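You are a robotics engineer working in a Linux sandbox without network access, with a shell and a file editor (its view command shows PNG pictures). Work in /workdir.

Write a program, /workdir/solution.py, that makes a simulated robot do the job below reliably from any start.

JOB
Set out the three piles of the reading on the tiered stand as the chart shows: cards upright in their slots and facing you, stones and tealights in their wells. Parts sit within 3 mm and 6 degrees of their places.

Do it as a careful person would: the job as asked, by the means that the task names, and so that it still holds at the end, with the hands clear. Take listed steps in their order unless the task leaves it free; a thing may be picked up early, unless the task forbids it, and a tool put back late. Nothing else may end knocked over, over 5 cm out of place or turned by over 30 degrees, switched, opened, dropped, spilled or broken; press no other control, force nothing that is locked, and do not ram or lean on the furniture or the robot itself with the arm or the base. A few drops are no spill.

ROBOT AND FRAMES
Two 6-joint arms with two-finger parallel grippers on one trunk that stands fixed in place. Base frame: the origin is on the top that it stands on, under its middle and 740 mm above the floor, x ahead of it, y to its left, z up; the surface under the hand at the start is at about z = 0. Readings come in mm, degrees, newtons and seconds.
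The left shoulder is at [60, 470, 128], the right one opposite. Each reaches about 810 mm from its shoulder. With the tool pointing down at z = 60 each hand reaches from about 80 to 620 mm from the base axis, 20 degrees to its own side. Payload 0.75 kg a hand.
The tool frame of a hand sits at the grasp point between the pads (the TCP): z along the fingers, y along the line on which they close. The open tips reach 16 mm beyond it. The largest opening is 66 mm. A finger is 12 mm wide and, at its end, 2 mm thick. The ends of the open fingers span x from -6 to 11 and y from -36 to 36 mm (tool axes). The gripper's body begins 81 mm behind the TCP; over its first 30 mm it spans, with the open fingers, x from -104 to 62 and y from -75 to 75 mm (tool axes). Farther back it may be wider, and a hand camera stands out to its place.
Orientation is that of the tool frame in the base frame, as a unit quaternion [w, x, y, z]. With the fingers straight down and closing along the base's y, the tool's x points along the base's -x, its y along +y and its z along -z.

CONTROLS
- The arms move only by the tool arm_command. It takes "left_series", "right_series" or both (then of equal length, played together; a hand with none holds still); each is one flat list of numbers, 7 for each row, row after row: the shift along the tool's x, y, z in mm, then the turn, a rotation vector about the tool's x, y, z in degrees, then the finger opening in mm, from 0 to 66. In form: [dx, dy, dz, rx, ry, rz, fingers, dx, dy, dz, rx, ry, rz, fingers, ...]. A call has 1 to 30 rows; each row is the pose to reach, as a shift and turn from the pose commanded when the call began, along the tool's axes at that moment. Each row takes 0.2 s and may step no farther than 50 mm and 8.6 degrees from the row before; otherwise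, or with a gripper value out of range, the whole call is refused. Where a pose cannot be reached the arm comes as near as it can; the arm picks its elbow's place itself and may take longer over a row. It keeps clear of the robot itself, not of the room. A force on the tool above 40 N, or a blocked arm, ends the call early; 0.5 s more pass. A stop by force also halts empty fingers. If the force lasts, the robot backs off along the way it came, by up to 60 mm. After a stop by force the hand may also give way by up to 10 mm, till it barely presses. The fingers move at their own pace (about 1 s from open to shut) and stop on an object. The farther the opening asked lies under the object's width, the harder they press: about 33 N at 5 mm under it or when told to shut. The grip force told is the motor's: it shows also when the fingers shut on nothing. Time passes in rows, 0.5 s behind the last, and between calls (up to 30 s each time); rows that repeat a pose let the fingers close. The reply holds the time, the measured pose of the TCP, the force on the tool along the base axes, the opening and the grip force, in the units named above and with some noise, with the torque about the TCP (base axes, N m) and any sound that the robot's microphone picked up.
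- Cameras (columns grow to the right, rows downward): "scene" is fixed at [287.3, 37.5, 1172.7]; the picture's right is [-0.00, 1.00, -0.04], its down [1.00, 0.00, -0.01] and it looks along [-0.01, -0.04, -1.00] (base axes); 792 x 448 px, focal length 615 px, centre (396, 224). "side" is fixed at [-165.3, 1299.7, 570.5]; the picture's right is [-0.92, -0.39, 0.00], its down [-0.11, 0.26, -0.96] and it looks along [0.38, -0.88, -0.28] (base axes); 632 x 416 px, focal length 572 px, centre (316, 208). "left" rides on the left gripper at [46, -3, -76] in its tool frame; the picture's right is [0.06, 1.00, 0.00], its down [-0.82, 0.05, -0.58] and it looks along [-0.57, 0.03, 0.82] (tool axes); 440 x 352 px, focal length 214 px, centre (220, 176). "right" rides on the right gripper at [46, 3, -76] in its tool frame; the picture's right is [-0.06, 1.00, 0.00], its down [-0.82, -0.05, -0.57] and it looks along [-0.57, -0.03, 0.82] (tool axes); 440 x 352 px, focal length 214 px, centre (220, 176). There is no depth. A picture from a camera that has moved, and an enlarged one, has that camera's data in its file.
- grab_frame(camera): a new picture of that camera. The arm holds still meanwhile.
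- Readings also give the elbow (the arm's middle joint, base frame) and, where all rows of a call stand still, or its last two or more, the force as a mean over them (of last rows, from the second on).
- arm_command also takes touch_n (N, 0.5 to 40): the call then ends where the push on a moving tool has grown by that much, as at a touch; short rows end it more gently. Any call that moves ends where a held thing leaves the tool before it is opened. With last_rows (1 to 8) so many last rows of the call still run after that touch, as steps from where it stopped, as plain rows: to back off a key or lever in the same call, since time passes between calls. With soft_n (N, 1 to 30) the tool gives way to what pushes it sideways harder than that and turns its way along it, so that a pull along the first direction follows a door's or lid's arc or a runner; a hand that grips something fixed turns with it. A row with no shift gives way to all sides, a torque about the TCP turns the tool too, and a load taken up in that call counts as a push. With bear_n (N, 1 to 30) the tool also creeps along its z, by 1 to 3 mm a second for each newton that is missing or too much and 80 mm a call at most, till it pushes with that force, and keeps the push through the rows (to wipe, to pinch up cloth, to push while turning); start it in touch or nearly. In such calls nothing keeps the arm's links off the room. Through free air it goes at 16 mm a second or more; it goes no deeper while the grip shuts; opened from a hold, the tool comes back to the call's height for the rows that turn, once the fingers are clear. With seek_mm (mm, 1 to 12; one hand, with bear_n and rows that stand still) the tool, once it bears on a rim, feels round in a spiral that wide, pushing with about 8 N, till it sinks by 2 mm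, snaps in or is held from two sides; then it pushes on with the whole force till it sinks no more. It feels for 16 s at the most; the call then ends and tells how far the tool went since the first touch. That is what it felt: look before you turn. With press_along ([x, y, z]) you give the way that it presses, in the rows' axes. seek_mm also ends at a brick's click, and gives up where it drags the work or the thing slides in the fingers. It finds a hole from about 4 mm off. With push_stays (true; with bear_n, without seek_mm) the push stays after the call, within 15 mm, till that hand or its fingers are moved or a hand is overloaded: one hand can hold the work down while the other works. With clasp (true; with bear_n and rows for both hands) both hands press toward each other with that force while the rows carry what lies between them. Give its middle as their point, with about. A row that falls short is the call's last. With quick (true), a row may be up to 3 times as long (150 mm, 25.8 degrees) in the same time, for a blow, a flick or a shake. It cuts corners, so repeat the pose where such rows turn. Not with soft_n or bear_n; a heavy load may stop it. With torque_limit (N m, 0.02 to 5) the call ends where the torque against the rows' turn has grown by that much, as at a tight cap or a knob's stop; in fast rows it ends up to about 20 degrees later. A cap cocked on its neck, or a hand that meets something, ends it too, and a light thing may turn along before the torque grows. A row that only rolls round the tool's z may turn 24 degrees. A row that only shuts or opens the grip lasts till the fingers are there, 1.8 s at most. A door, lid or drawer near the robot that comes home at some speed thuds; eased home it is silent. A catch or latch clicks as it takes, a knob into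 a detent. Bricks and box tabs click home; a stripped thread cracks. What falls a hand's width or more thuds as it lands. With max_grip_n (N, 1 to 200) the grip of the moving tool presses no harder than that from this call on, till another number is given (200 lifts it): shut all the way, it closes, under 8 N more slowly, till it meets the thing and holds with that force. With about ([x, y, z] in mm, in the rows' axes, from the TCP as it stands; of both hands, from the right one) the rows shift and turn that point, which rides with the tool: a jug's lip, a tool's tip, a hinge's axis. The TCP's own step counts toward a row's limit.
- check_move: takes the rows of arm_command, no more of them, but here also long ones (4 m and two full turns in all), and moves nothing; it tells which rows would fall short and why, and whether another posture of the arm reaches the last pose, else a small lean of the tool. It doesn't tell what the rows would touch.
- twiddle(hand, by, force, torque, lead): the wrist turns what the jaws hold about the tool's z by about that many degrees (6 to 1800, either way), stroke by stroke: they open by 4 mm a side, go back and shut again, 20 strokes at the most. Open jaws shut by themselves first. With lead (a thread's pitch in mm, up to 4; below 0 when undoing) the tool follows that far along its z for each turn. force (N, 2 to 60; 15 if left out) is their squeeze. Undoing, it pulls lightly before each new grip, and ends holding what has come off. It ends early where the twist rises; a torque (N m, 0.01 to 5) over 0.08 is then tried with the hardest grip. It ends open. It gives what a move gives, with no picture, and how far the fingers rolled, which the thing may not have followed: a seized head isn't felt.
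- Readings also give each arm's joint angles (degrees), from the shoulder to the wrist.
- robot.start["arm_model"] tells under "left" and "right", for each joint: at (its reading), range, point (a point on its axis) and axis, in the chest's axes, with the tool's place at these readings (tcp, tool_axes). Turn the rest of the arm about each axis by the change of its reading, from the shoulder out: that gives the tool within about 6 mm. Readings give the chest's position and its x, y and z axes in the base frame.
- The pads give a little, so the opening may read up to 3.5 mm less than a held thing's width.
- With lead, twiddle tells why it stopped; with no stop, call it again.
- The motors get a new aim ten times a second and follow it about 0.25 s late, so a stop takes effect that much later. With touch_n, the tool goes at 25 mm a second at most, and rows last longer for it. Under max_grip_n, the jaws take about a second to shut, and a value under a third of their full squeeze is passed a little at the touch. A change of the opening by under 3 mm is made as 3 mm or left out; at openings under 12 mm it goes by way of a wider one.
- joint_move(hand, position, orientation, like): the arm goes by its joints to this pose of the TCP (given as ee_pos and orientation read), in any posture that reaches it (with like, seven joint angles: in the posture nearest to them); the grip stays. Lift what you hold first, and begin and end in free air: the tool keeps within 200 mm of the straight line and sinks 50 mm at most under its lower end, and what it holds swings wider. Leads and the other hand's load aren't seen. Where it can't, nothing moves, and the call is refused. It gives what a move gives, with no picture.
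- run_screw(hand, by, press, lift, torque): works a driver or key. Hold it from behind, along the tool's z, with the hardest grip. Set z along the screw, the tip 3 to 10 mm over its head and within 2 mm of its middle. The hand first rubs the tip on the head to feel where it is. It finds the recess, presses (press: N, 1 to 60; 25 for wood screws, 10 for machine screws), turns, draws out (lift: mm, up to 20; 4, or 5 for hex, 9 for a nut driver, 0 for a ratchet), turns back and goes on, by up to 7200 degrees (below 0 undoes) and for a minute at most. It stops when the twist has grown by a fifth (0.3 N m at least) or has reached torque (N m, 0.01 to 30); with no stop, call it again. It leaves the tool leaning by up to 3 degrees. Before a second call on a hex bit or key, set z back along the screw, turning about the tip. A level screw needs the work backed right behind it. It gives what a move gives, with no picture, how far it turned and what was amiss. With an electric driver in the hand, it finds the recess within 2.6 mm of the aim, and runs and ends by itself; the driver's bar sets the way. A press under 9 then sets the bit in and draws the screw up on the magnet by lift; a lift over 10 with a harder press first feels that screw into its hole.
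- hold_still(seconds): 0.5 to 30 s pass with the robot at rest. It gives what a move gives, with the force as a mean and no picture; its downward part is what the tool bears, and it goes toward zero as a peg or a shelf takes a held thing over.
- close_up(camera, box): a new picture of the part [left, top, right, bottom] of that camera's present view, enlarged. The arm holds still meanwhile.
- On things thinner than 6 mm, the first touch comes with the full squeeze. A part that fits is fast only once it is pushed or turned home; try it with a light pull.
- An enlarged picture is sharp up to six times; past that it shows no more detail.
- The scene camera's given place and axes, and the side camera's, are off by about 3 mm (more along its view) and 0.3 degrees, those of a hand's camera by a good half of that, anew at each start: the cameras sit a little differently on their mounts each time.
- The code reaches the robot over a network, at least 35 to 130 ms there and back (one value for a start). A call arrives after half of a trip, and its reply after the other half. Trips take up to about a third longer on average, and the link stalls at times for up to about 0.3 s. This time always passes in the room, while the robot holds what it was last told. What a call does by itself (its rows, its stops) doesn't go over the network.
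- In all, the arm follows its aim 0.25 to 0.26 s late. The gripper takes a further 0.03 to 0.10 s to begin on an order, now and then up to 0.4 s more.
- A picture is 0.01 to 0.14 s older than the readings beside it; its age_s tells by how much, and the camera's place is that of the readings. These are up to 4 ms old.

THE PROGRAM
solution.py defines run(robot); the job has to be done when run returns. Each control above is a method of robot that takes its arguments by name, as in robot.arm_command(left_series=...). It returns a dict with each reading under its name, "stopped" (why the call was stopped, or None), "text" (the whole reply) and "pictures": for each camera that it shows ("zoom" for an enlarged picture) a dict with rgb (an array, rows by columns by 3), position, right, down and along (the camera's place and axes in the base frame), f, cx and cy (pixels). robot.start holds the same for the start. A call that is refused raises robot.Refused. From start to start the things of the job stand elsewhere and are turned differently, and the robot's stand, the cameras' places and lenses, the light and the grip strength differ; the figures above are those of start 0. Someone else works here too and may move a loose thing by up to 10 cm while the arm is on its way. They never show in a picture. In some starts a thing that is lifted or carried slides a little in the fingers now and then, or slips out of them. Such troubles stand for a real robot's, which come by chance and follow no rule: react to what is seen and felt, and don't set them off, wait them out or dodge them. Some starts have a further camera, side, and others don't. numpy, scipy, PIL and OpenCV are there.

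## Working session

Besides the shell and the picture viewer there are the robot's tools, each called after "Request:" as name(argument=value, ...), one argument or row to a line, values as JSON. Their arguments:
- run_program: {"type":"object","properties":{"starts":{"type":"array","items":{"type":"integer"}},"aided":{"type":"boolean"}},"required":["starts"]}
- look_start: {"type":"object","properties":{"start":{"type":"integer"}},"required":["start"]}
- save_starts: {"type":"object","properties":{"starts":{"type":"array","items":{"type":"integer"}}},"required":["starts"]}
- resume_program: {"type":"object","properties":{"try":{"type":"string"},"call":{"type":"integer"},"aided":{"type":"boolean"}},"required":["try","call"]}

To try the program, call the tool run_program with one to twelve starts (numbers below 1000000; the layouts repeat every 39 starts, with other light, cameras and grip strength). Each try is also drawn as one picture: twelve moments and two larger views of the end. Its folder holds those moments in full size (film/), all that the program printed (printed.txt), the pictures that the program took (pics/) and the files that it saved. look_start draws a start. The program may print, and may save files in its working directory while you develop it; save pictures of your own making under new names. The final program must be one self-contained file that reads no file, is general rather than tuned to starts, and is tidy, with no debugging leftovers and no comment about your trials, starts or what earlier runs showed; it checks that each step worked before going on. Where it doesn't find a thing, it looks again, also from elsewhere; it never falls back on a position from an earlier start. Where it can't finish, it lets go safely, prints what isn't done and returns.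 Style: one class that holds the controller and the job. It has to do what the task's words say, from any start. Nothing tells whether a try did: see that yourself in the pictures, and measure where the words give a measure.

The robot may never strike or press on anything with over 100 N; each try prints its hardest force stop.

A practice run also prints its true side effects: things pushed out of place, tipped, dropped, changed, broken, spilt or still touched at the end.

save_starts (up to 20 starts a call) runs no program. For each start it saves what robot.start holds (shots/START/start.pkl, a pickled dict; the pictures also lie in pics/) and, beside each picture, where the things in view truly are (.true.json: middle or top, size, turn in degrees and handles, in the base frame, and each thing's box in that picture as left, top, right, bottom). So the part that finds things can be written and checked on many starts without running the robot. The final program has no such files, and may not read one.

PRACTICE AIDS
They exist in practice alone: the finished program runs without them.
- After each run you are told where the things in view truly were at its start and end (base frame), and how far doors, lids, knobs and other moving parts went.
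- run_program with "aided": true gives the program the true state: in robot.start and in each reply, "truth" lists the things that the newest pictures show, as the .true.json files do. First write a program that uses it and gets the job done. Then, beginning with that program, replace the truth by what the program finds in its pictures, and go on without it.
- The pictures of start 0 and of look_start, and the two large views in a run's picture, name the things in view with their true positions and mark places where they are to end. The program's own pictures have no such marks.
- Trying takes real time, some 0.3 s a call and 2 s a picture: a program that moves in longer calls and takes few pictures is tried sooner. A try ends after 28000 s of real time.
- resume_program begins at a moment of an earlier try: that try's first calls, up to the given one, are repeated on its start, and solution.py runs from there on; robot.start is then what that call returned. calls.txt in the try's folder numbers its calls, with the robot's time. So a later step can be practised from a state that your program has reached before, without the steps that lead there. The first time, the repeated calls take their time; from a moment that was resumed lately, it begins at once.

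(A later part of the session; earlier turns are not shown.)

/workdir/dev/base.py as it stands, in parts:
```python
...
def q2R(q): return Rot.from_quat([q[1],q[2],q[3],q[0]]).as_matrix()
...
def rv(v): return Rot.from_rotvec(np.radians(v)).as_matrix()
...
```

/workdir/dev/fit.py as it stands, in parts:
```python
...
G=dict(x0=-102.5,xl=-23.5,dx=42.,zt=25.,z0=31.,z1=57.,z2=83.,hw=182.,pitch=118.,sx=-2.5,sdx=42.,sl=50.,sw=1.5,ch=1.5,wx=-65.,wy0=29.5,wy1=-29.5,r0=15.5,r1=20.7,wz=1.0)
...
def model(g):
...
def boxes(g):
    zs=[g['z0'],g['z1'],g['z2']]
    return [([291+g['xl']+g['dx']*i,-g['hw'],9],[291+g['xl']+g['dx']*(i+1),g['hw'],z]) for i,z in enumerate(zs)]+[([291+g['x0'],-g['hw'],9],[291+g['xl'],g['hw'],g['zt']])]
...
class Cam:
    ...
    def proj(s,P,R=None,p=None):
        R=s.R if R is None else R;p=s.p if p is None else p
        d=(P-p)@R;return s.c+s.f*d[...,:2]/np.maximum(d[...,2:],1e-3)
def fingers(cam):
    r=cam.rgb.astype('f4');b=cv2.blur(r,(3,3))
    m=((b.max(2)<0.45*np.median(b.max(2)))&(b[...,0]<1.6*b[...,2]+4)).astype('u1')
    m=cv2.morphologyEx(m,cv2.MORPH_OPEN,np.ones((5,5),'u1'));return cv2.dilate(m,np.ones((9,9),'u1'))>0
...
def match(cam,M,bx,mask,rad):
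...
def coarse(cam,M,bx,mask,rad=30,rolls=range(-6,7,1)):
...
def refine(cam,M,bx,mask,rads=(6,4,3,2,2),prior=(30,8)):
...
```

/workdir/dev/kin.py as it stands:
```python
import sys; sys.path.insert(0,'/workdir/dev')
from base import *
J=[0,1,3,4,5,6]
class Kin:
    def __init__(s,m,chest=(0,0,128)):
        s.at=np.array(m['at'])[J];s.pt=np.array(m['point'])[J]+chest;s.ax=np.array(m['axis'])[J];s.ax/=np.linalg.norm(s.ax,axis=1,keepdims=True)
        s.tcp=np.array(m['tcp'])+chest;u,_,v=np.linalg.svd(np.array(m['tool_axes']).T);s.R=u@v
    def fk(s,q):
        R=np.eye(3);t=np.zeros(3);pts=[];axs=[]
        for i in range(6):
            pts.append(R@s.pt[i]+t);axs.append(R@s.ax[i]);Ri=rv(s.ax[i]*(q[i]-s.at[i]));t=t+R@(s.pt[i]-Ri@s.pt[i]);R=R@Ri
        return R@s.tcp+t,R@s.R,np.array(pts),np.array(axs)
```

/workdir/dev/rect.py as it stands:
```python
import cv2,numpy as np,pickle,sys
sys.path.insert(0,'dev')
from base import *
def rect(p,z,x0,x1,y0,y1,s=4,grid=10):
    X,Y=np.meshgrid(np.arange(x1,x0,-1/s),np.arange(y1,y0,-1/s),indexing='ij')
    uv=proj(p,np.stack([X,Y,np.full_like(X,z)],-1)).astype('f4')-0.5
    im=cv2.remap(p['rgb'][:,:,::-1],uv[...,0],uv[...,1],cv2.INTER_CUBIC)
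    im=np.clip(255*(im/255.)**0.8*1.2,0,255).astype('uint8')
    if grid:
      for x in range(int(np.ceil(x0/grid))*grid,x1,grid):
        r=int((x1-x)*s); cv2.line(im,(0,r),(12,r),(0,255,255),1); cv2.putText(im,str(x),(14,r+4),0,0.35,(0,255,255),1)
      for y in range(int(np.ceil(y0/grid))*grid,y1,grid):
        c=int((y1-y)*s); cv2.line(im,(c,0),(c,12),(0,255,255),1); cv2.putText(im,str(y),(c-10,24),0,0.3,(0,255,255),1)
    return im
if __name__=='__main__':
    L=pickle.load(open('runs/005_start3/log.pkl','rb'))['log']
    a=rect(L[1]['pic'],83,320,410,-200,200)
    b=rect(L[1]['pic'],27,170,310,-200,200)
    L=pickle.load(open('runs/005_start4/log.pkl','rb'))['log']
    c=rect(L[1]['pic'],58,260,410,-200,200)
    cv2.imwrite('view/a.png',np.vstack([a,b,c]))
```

Request:
run_program(
  starts=[4],
)

```text
start 4: the program ran to its end; ended at 137 s after 166 calls; force stops 0; side effects: none; picture: runs/006_start4/film.png
truly, at the start (base frame, mm): moon card middle [312.0, -345.0, 82.0], turned -90.0 degrees; flame card middle [282.0, 345.0, 82.0], turned -90.0 degrees; leaf card middle [382.0, 345.0, 82.0], turned -90.0 degrees; heart card middle [432.0, -345.0, 82.0], turned -90.0 degrees; sun card middle [252.0, -345.0, 82.0], turned -90.0 degrees; star card middle [432.0, 345.0, 82.0], turned -90.0 degrees; river card middle [332.0, 345.0, 82.0], turned -90.0 degrees; key card middle [372.0, -345.0, 82.0], turned -90.0 degrees; feather card middle [232.0, 345.0, 82.0], turned -90.0 degrees; jade marker middle [323.0, -237.0, 30.0], turned 90.0 degrees; yellow tealight middle [306.0, 241.0, 17.0], turned 58.0 degrees; rose quartz marker middle [174.0, 237.0, 30.0], turned -48.0 degrees; teal tealight middle [265.0, -249.0, 17.0],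 turned 164.0 degrees; lapis marker middle [560.0, 264.0, 21.0], turned 170.0 degrees; pink tealight middle [433.0, -107.0, 17.0], turned -152.0 degrees; sun cloth middle [439.0, 564.0, 25.0], its own corners [[325.0, 579.0, 54.0], [368.0, 530.0, 1.0], [598.0, 545.0, 15.0], [463.0, 706.0, 12.0]], 31% lying open
truly, at the end (base frame, mm): moon card middle [312.0, -345.0, 82.0], turned -90.0 degrees; flame card middle [282.0, 345.0, 82.0], turned -90.0 degrees; leaf card middle [382.0, 345.0, 82.0], turned -90.0 degrees; heart card middle [432.0, -345.0, 82.0], turned -90.0 degrees; sun card middle [252.0, -345.0, 82.0], turned -90.0 degrees; star card middle [432.0, 345.0, 82.0], turned -90.0 degrees; river card middle [332.0, 345.0, 82.0], turned -90.0 degrees; key card middle [372.0, -345.0, 82.0], turned -90.0 degrees; feather card middle [232.0, 345.0, 82.0], turned -90.0 degrees; jade marker middle [323.0, -237.0, 30.0], turned 90.0 degrees; yellow tealight middle [306.0, 241.0, 17.0], turned 58.0 degrees; rose quartz marker middle [174.0, 237.0, 30.0], turned -48.0 degrees; teal tealight middle [265.0, -249.0, 17.0], turned 164.0 degrees; lapis marker middle [560.0, 264.0, 21.0], turned 170.0 degrees; pink tealight middle [433.0, -107.0, 17.0], turned -152.0 degrees; tiered stand middle [291.0, 0.0, 46.0], turned -90.0 degrees
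0.0 23.3
```

```bash
cd /workdir; cat >> dev/kin.py <<'E'
def ik(k,p,R,q,n=20):
    q=np.array(q,float)
    for _ in range(n):
        tp,tR,pts,axs=k.fk(q);e=np.r_[p-tp,3*np.degrees(Rot.from_matrix(R@tR.T).as_rotvec())]
        if np.abs(e).max()<1e-3:break
        Jm=np.r_[np.radians(np.cross(axs,tp-pts)).T,3*axs.T];d=np.linalg.solve(Jm.T@Jm+1e-3*np.eye(6),Jm.T@e);q+=d*min(1,20/np.abs(d).max())
    return q
E
cat > dev/an2.py <<'E'
import sys; sys.path.insert(0,'/workdir/dev')
from kin import *
np.set_printoptions(suppress=True,linewidth=200,precision=2)
S=pickle.load(open('runs/006_start4/steps.pkl','rb'));st=pickle.load(open('runs/006_start4/log.pkl','rb'))['start'];k=Kin(st['arm_model']['left'])
q0=None
for s in S:
    q=np.array(s['q'])[J];qc=ik(k,*s['cmd'],q);qm=ik(k,np.array(s['p']),q2R(s['o']),q)
    if q0 is None:q0=qc
    print(s['tag'],s['cmd'][0]-[330,20,220],np.array(s['p'])-[330,20,220],(qc-q0).round(2),(q-qc).round(1),s['f'])
E
python3 dev/an2.py | awk 'NR<=27 || NR>=50'; python3 -c "
import cv2,numpy as np,pickle
L=pickle.load(open('runs/006_start4/log.pkl','rb'))['log']
ims=[l['pic']['rgb'][:,:,::-1].copy() for l in L if l['tag'] in('grip','f20','f0')]
ims=[cv2.resize(i,(int(i.shape[1]*352/i.shape[0]),352)) for i in ims]
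ims=[cv2.copyMakeBorder(i,0,0,0,max(0,460-i.shape[1]),0)[:,:460] for i in ims]
print(len(ims))
m=np.vstack([np.hstack(ims[i:i+4]) for i in range(0,12,4)])
cv2.imwrite('view/a.png',np.clip(255*(m/255.)**0.7,0,255).astype('u1'))"
```

```text
init [0. 0. 0.] [ 1.6  7.  -7. ] [0. 0. 0. 0. 0. 0.] [-0.6 -0.3  1.5  0.1  0.1 -0.7] [-0.2, 0.4, 0.4]
hold [0. 0. 0.] [ 1.5  6.9 -7.1] [0. 0. 0. 0. 0. 0.] [-0.6 -0.3  1.5  0.1  0.1 -0.7] [-0.9, 1.2, -0.4]
hold [0. 0. 0.] [ 1.4  6.8 -7.3] [-0. -0.  0.  0. -0. -0.] [-0.6 -0.2  1.5  0.1  0.1 -0.7] [-0.6, 0.6, 0.2]
hold [0. 0. 0.] [ 1.3  6.7 -7.4] [-0. -0.  0.  0. -0. -0.] [-0.6 -0.2  1.5  0.1  0.1 -0.7] [-0.4, 0.9, 0.6]
hold [0. 0. 0.] [ 1.4  6.8 -7.5] [-0. -0.  0.  0. -0. -0.] [-0.6 -0.2  1.5  0.1  0.1 -0.7] [-0.1, 1.2, 0.5]
0 [1. 0. 0.] [ 1.3  6.7 -7.6] [-0.1   0.13 -0.2   0.03  0.09 -0.08] [-0.4 -0.3  1.7  0.1 -0.  -0.7] [-0.7, 1.7, 0.4]
0 [2. 0. 0.] [ 1.3  6.7 -7.6] [-0.2   0.26 -0.4   0.06  0.19 -0.17] [-0.3 -0.5  1.9  0.1 -0.1 -0.6] [-0.8, 1.9, 0.3]
0 [3. 0. 0.] [ 1.5  6.2 -8.9] [-0.3   0.4  -0.6   0.09  0.28 -0.25] [-0.2 -0.4  2.   0.  -0.2 -0.5] [-1.0, 2.9, -1.2]
0 [4. 0. 0.] [  1.6   6.2 -11. ] [-0.4   0.53 -0.81  0.12  0.37 -0.33] [-0.1 -0.3  2.2  0.  -0.3 -0.4] [-1.9, 2.4, -0.5]
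0 [5. 0. 0.] [  1.7   5.9 -11. ] [-0.5   0.66 -1.01  0.14  0.47 -0.41] [-0.1 -0.4  2.2 -0.  -0.3 -0.3] [-2.0, 1.6, -0.4]
0 [6. 0. 0.] [  2.2   4.9 -11.2] [-0.6   0.8  -1.21  0.17  0.56 -0.49] [-0.  -0.2  2.2 -0.  -0.3 -0.2] [-2.3, 2.0, -1.1]
0 [8. 0. 0.] [  4.3   5.6 -11.8] [-0.8   1.07 -1.63  0.23  0.75 -0.66] [-0.  -0.4  2.5  0.  -0.4 -0.3] [-2.4, 3.3, -1.2]
0 [10.  0.  0.] [  6.3   5.4 -11.1] [-1.    1.34 -2.05  0.28  0.95 -0.81] [-0.  -0.4  2.3 -0.  -0.3 -0.2] [-2.4, 1.5, -1.1]
0 [9. 0. 0.] [  6.4   5.4 -10.9] [-0.9   1.21 -1.84  0.26  0.85 -0.73] [-0.1 -0.2  2.1 -0.  -0.2 -0.3] [-2.2, 1.8, -1.6]
0 [8. 0. 0.] [  6.5   5.3 -10.9] [-0.8   1.07 -1.63  0.23  0.75 -0.66] [-0.2 -0.1  1.9  0.  -0.1 -0.4] [-1.0, 1.5, -1.3]
0 [7. 0. 0.] [  6.7   5.1 -10.8] [-0.7   0.93 -1.42  0.2   0.66 -0.58] [-0.3  0.   1.7  0.  -0.1 -0.5] [0.6, 0.5, 0.6]
0 [6. 0. 0.] [  6.7   5.  -10.8] [-0.6   0.8  -1.21  0.17  0.56 -0.49] [-0.4  0.2  1.5  0.1 -0.1 -0.5] [1.0, -0.8, 0.4]
0 [5. 0. 0.] [  6.8   4.8 -10.9] [-0.5   0.66 -1.01  0.14  0.47 -0.41] [-0.5  0.3  1.2  0.1 -0.  -0.6] [0.9, -1.0, 1.4]
0 [4. 0. 0.] [  6.7   5.2 -11.9] [-0.4   0.53 -0.81  0.12  0.37 -0.33] [-0.6  0.5  1.2  0.1 -0.  -0.7] [0.1, -1.8, 1.5]
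0 [3. 0. 0.] [  6.4   5.4 -13.2] [-0.3   0.4  -0.6   0.09  0.28 -0.25] [-0.7  0.6  1.2  0.1 -0.1 -0.8] [1.4, -1.7, 0.7]
0 [2. 0. 0.] [  5.5   5.8 -15.4] [-0.2   0.26 -0.4   0.06  0.19 -0.17] [-0.7  0.7  1.4  0.2 -0.2 -0.9] [1.5, -1.3, 0.8]
0 [1. 0. 0.] [  5.1   5.4 -15.3] [-0.1   0.13 -0.2   0.03  0.09 -0.08] [-0.7  0.9  1.3  0.2 -0.1 -0.9] [1.5, -0.7, 0.2]
0 [0. 0. 0.] [  4.2   5.2 -17. ] [ 0. -0.  0.  0. -0. -0.] [-0.8  1.   1.4  0.2 -0.2 -0.9] [1.9, -1.9, 0.6]
0 [-2.  0.  0.] [  2.4   4.5 -17.9] [ 0.2  -0.26  0.4  -0.06 -0.18  0.17] [-0.7  1.1  1.1  0.3 -0.1 -0.8] [1.7, -4.0, 0.6]
0 [-4.  0.  0.] [  0.5   4.9 -18.6] [ 0.41 -0.52  0.79 -0.12 -0.36  0.34] [-0.7  1.2  1.3  0.3 -0.2 -0.9] [1.6, -2.7, 1.1]
0 [-6.  0.  0.] [ -1.6   4.8 -18.3] [ 0.61 -0.78  1.17 -0.18 -0.54  0.51] [-0.8  1.2  1.4  0.3 -0.2 -1. ] [2.5, -2.9, 0.6]
0 [0. 0. 0.] [ -2.5   5.5 -18.4] [ 0. -0.  0.  0. -0. -0.] [-0.1  0.4  2.5  0.1 -0.4 -0.3] [-0.3, 1.9, -1.0]
2 [0. 0. 1.] [  0.9   3.6 -14.6] [-0.    0.01 -0.2  -0.02  0.19  0.05] [-0.3  0.7  1.5  0.1 -0.3 -0.3] [1.3, -1.3, -0.1]
2 [0. 0. 2.] [  0.5   4.4 -14.7] [-0.    0.01 -0.4  -0.03  0.38  0.11] [-0.3  0.7  1.7  0.1 -0.3 -0.3] [0.3, 0.3, -0.6]
2 [0. 0. 3.] [  0.3   4.7 -14.7] [-0.    0.02 -0.61 -0.05  0.56  0.16] [-0.3  0.7  1.9  0.1 -0.4 -0.4] [0.4, -0.8, -0.4]
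2 [0. 0. 4.] [  0.    4.7 -14.6] [-0.    0.03 -0.81 -0.07  0.75  0.22] [-0.3  0.6  2.2  0.1 -0.5 -0.6] [-0.2, -0.6, -0.3]
2 [0. 0. 5.] [ -0.5   5.2 -14.6] [-0.    0.04 -1.02 -0.08  0.94  0.27] [-0.3  0.5  2.4  0.1 -0.5 -0.6] [-0.8, 0.2, -0.3]
2 [0. 0. 6.] [ -0.8   5.4 -13. ] [-0.    0.05 -1.23 -0.1   1.13  0.33] [-0.3  0.5  2.3  0.1 -0.3 -0.6] [-0.3, 1.6, -1.2]
2 [0. 0. 8.] [ -0.5   4.9 -11.1] [-0.    0.08 -1.65 -0.13  1.51  0.43] [-0.3  0.5  2.4  0.2 -0.5 -0.7] [-0.7, 1.6, -1.1]
2 [ 0.  0. 10.] [-0.7  4.9 -7.7] [-0.    0.11 -2.07 -0.16  1.9   0.54] [-0.3  0.5  2.2  0.2 -0.3 -0.8] [-1.0, 1.9, -1.3]
2 [0. 0. 9.] [-0.3  4.4 -7.3] [-0.    0.09 -1.86 -0.15  1.71  0.49] [-0.3  0.5  1.9  0.2 -0.3 -0.7] [0.6, 0.3, -0.3]
2 [0. 0. 8.] [ 0.   4.2 -7.1] [-0.    0.08 -1.65 -0.13  1.51  0.43] [-0.3  0.5  1.7  0.2 -0.2 -0.7] [1.1, -1.9, 0.1]
2 [0. 0. 7.] [ 0.6  3.6 -6.8] [-0.    0.07 -1.44 -0.11  1.32  0.38] [-0.3  0.5  1.5  0.2 -0.3 -0.6] [0.7, -2.0, -0.2]
2 [0. 0. 6.] [ 1.   3.2 -7. ] [-0.    0.05 -1.23 -0.1   1.13  0.33] [-0.3  0.5  1.4  0.1 -0.3 -0.6] [1.7, -1.4, 1.2]
2 [0. 0. 5.] [ 1.   3.3 -7.1] [-0.    0.04 -1.02 -0.08  0.94  0.27] [-0.3  0.5  1.3  0.1 -0.1 -0.5] [1.7, -1.5, 1.3]
2 [0. 0. 4.] [  0.4   4.1 -10.1] [-0.    0.03 -0.81 -0.07  0.75  0.22] [-0.3  0.6  1.6  0.1 -0.2 -0.5] [1.8, -2.3, 0.8]
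2 [0. 0. 3.] [  0.6   3.9 -10.1] [-0.    0.02 -0.61 -0.05  0.56  0.16] [-0.3  0.6  1.3  0.1 -0.1 -0.4] [0.2, -1.5, 0.9]
2 [0. 0. 2.] [  0.8   3.7 -10.2] [-0.    0.01 -0.4  -0.03  0.38  0.11] [-0.3  0.6  1.1  0.1 -0.1 -0.3] [1.3, -2.1, 0.8]
2 [0. 0. 1.] [  0.6   4.1 -13.3] [-0.    0.01 -0.2  -0.02  0.19  0.05] [-0.3  0.5  1.5  0.1 -0.2 -0.3] [1.1, -1.7, 1.0]
2 [0. 0. 0.] [  0.8   3.8 -13.2] [ 0. -0.  0.  0. -0. -0.] [-0.3  0.5  1.3  0.  -0.1 -0.2] [1.6, -1.9, 0.3]
2 [ 0.  0. -2.] [  0.9   4.  -15.7] [ 0.   -0.01  0.4   0.03 -0.37 -0.11] [-0.3  0.5  1.4  0.  -0.2 -0.2] [2.1, -1.3, 0.6]
2 [ 0.  0. -4.] [  0.7   4.4 -17.7] [ 0.   -0.02  0.8   0.07 -0.75 -0.22] [-0.3  0.5  1.4  0.1 -0.2 -0.2] [1.3, -1.9, 1.1]
2 [ 0.  0. -6.] [  1.    3.9 -18.2] [ 0.   -0.03  1.19  0.1  -1.12 -0.33] [-0.3  0.5  1.3  0.  -0.  -0.2] [1.2, -1.8, 1.1]
2 [0. 0. 0.] [ -0.7   5.7 -18.6] [ 0. -0.  0.  0. -0. -0.] [-0.3  0.5  2.3  0.1 -0.4 -0.5] [-0.1, 1.4, -0.9]
hold [0. 0. 0.] [ -1.    5.8 -18. ] [ 0. -0.  0.  0. -0. -0.] [-0.3  0.5  2.2  0.1 -0.3 -0.5] [-1.1, 1.2, -1.2]
hold [0. 0. 0.] [ -0.9   5.7 -17.5] [ 0. -0.  0.  0. -0. -0.] [-0.3  0.5  2.1  0.1 -0.3 -0.5] [-0.8, 1.0, -1.1]
hold [0. 0. 0.] [ -0.4   5.7 -17.3] [ 0. -0.  0.  0. -0. -0.] [-0.3  0.5  2.1  0.1 -0.2 -0.5] [-0.4, 0.7, -2.1]
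hold [0. 0. 0.] [ -0.3   5.6 -16.9] [ 0. -0.  0.  0. -0. -0.] [-0.3  0.5  2.   0.1 -0.2 -0.5] [-0.6, 0.5, -0.9]
12
```

View /workdir/view/a.png

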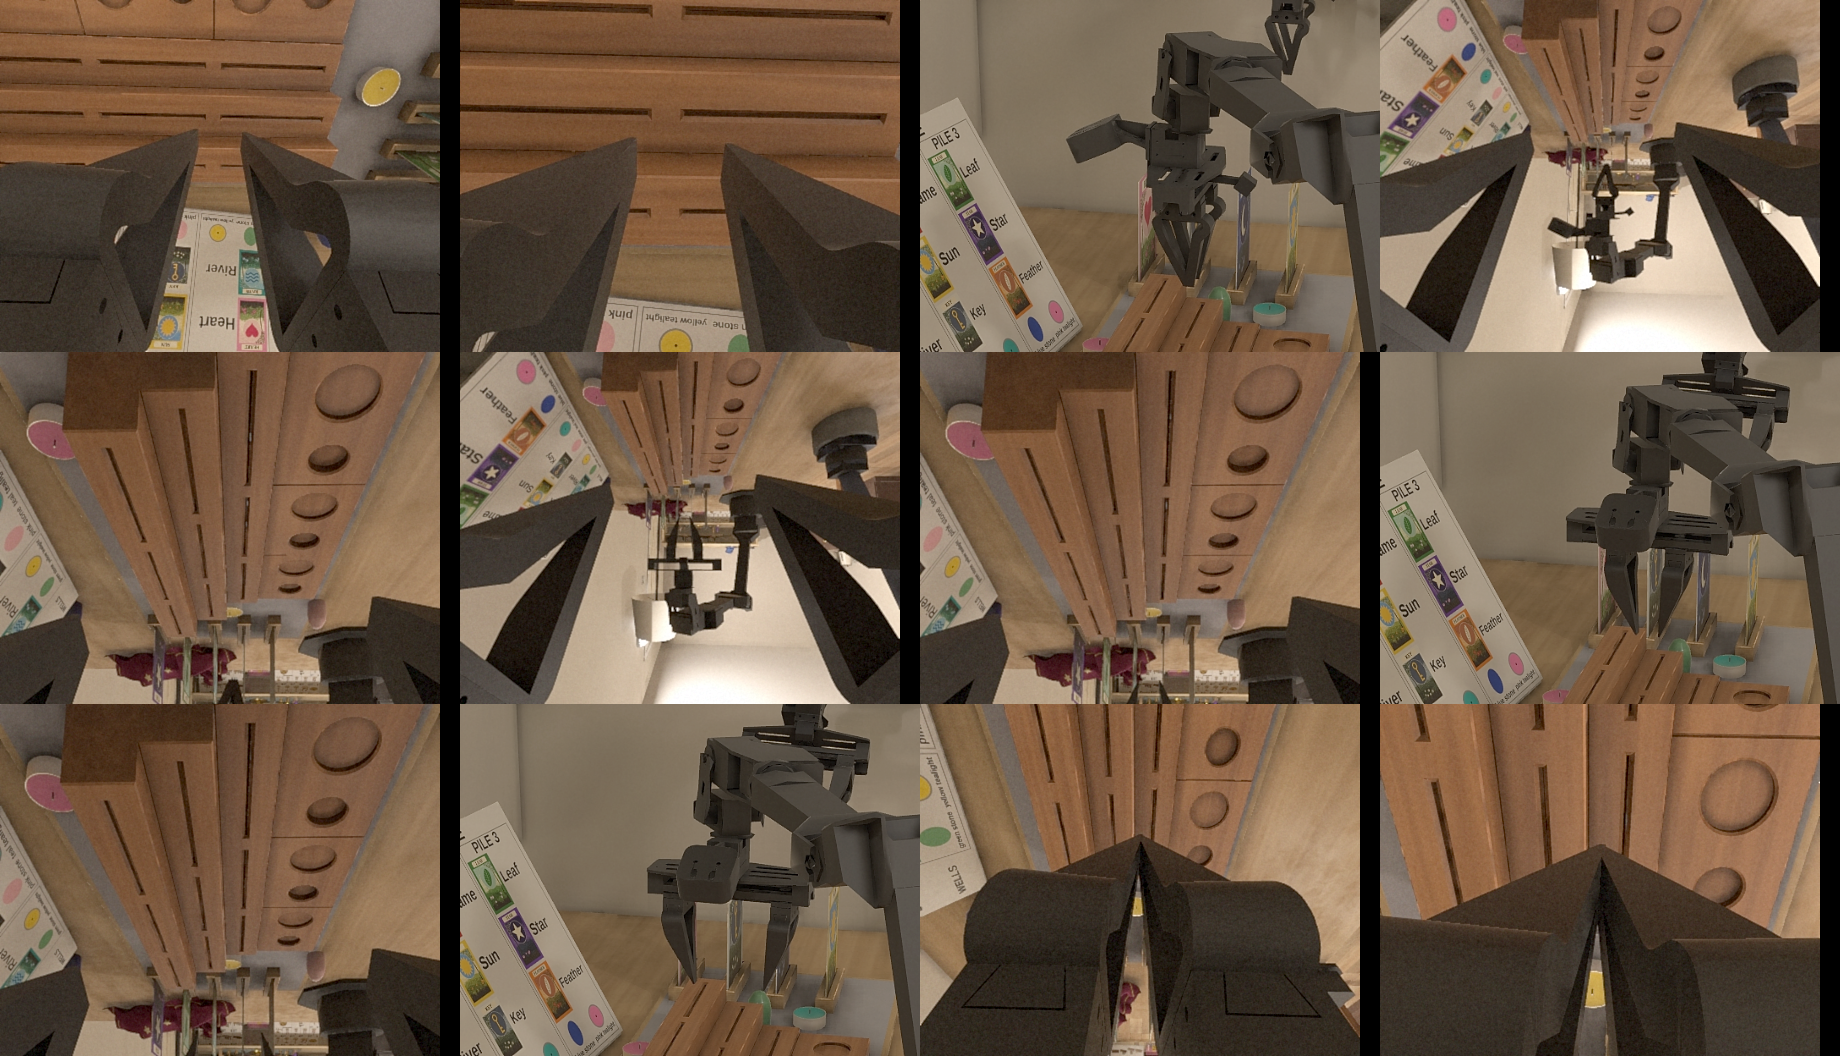

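```bash
cd /workdir; python3 -c "
import cv2,numpy as np,pickle
L=pickle.load(open('runs/006_start4/log.pkl','rb'))['log']
for i,l in enumerate(L): print(i,l['cam'],l['tag'],l.get('zoom') is not None,end='; ')
ims=[L[i]['pic']['rgb'][:,:,::-1].copy() for i in (20,21,25,35,45,46,50,55)]
m=np.vstack([np.hstack(ims[i:i+4]) for i in range(0,8,4)])
m2=np.hstack([L[i]['pic']['rgb'][:,:,::-1] for i in (3,6)]);m2=cv2.copyMakeBorder(m2,0,0,0,m.shape[1]-m2.shape[1],0)
m=np.vstack([m,m2])
cv2.imwrite('view/a.png',np.clip(255*(m/255.)**0.7,0,255).astype('u1'))" | cut -c1-100
```

```text
0 scene None False; 1 scene stand True; 2 scene stand True; 3 scene rack True; 4 scene rack True; 5 
```

View /workdir/view/a.png

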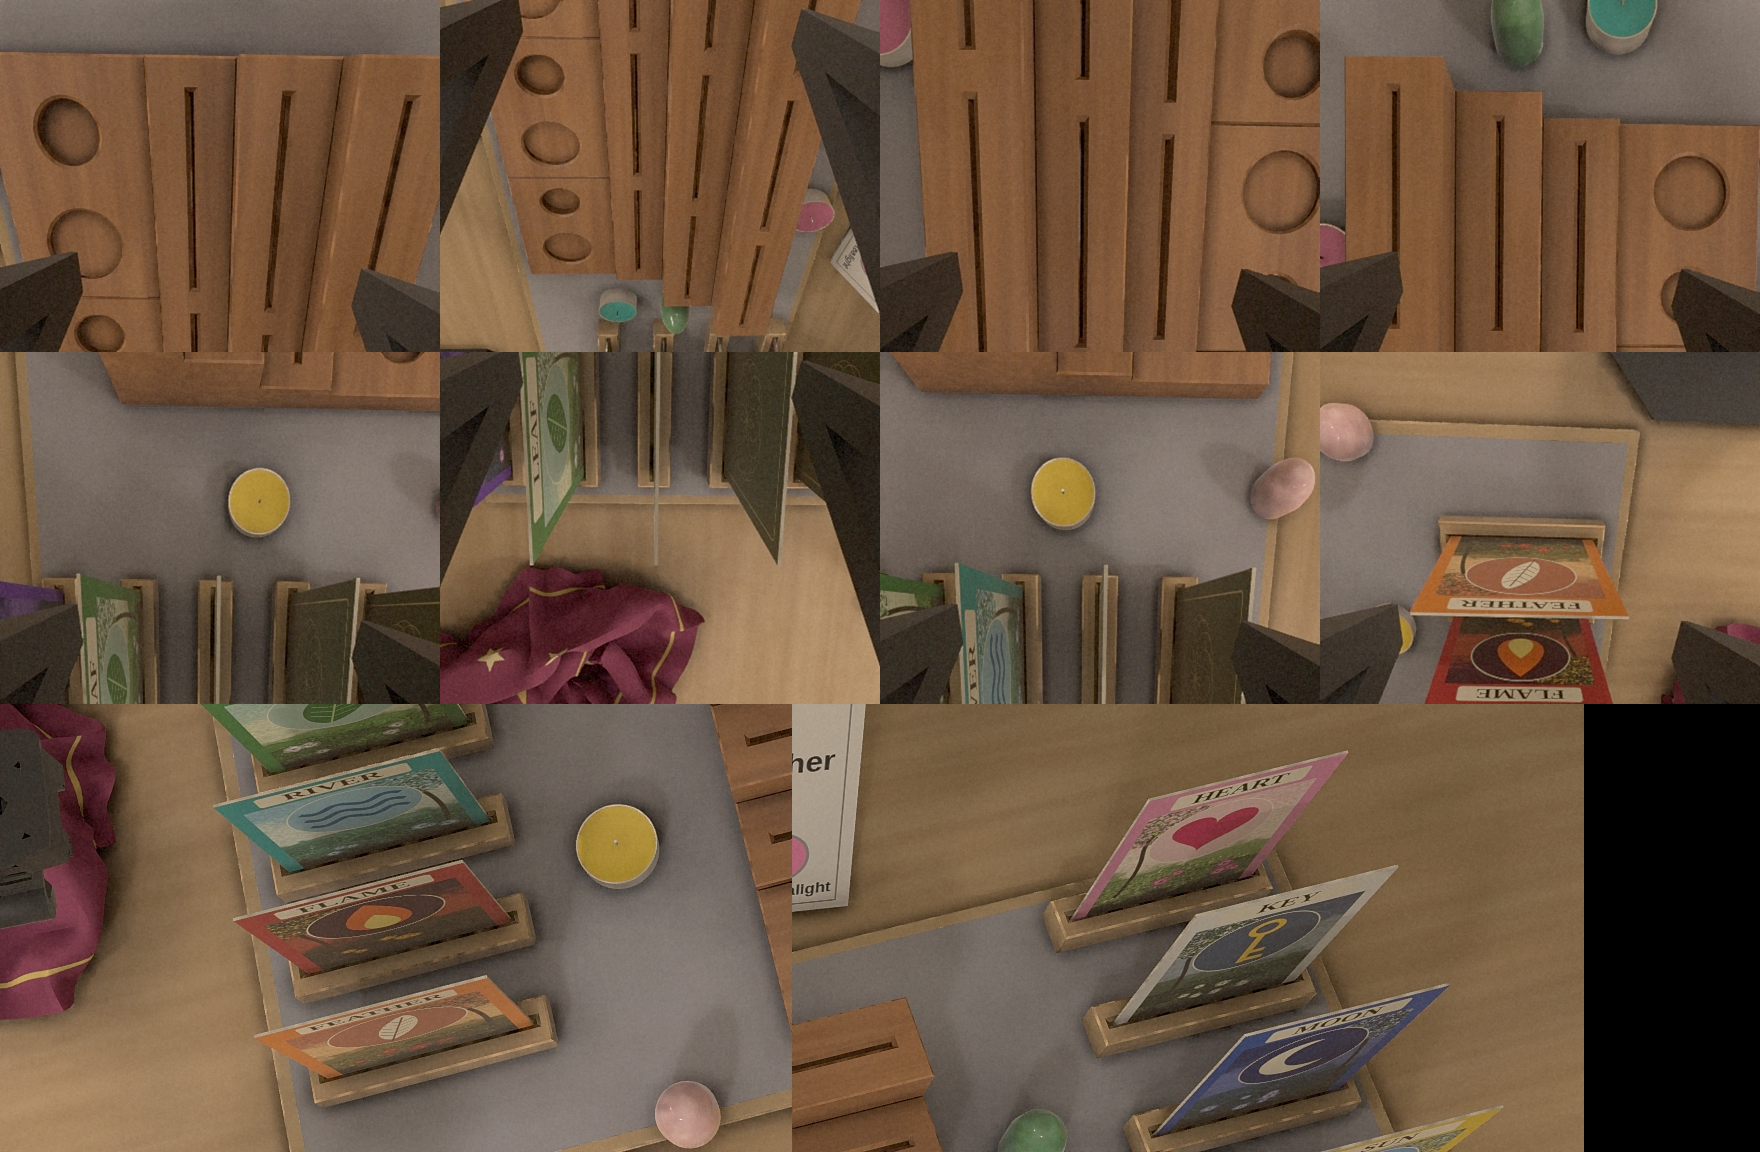

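```bash
cd /workdir; cat > dev/ba2.py <<'E'
import sys; sys.path.insert(0,'/workdir/dev')
from fit import *
L=pickle.load(open('runs/006_start4/log.pkl','rb'))['log']
G.update(wy0=30.5,wy1=-27.5)
M=model(G);bx=boxes(G);groups=[]
for l in L:
    if l['tag']!='stand':continue
    c=Cam(l['pic']);hand=l['cam']!='scene';c.mask=fingers(c) if hand else None;c.hand=hand
    if 'zoom' not in l:
        coarse(c,M,bx,c.mask,rolls=range(-6,7,2));refine(c,M,bx,c.mask);groups.append([c])
    elif hand:
        c.p,c.R=groups[-1][0].p,groups[-1][0].R;groups[-1].append(c)
    elif not groups:
        coarse(c,M,bx,None,rolls=[0]);refine(c,M,bx,None,prior=(4,0.4));groups.append([c])
    else: c.p,c.R=groups[-1][0].p,groups[-1][0].R;groups[-1].append(c)
keys=['x0','xl','dx','zt','z0','z1','sx','sdx','sl','sw','ch','wx','wy0','wy1','r0','r1','wz','pitch']
g=dict(G)
for it in range(12):
    M=model(g);bx=boxes(g)
    dM=[(model({**g,k:g[k]+0.01})[:,:3]-M[:,:3])/0.01 for k in keys]
    n_g=len(keys);H=np.zeros((n_g,n_g));b=np.zeros(n_g);st=[];allr=[]
    for gr in groups:
        JC=[];JG=[];RR=[];WW=[]
        for c in gr:
            if c.f<300:continue
            idx,q,n,w=match(c,M,bx,c.mask,4 if it<5 else 3);P=M[idx,:3];u=c.proj(P);r=((u-q)*n).sum(1)
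            f=lambda uu:((uu-u)*n).sum(1)/0.01
            JC.append(np.array([f(c.proj(P,p=c.p+e*0.01)) for e in np.eye(3)]+[f(c.proj(P,R=c.R@rv(e*0.01))) for e in np.eye(3)]).T)
            JG.append(np.array([f(c.proj(P+0.01*d[idx])) for d in dM]).T);RR.append(r);WW.append(w/(1+(r/(1.8 if it<5 else 1.0))**2)**2)
            allr.append(np.c_[M[idx,10],r*np.linalg.norm(P-c.p,axis=1)/c.f,w])
        Jc,Jg,r,W=np.vstack(JC),np.vstack(JG),np.concatenate(RR),np.concatenate(WW)
        A=np.linalg.inv(Jc.T@(Jc*W[:,None])+1e-4*np.eye(6));Bm=Jc.T@(Jg*W[:,None]);bc=Jc.T@(W*r)
        H+=Jg.T@(Jg*W[:,None])-Bm.T@A@Bm;b+=Jg.T@(W*r)-Bm.T@A@bc;st.append((A,Bm,bc))
    x=-np.linalg.solve(H+0.5*np.eye(n_g),b)
    for j,k in enumerate(keys):g[k]+=x[j]
    for gr,(A,Bm,bc) in zip(groups,st):
        y=-A@(bc+Bm@x)
        for c in gr:c.p=c.p+y[:3];c.R=c.R@rv(y[3:])
a=np.vstack(allr)
for t in range(1,7):
    s=a[(a[:,0]==t)&(a[:,2]>.3),1];print(t,len(s),np.percentile(s,[10,25,50,75,90]).round(2))
print({k:round(float(v),2) for k,v in g.items()})
from rect import rect
def pic(c):return dict(rgb=c.rgb,position=c.p,right=c.R[:,0],down=c.R[:,1],along=c.R[:,2],f=c.f,cx=c.c[0]+.5,cy=c.c[1]+.5)
out=[]
for gi,ci,z,x0,y0 in((1,2,83,350,-10),(1,2,57,310,-10),(5,3,57,310,0),(3,3,31,266,50)):
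    out.append(rect(pic(groups[gi][ci]),z,x0,x0+45,y0,y0+190,s=8,grid=5))
cv2.imwrite('view/a.png',np.vstack(out))
E
time python3 dev/ba2.py
```

```text
1 1944 [-0.45 -0.18 -0.    0.13  0.3 ]
2 492 [-0.19 -0.07 -0.01  0.06  0.17]
3 475 [-0.43 -0.19 -0.02  0.18  0.35]
4 282 [-0.49 -0.16 -0.01  0.09  0.26]
5 118 [-0.67 -0.31  0.    0.45  0.68]
6 1170 [-0.26 -0.09  0.01  0.11  0.41]
{'x0': -102.27, 'xl': -23.49, 'dx': 42.03, 'zt': 27.33, 'z0': 33.08, 'z1': 58.06, 'z2': 83.0, 'hw': 182.0, 'pitch': 117.82, 'sx': -3.4, 'sdx': 42.03, 'sl': 49.76, 'sw': 1.81, 'ch': 0.45, 'wx': -64.33, 'wy0': 30.89, 'wy1': -26.97, 'r0': 15.12, 'r1': 20.18, 'wz': 0.58}
real	0m3.172s
user	0m3.181s
sys	0m0.172s
```

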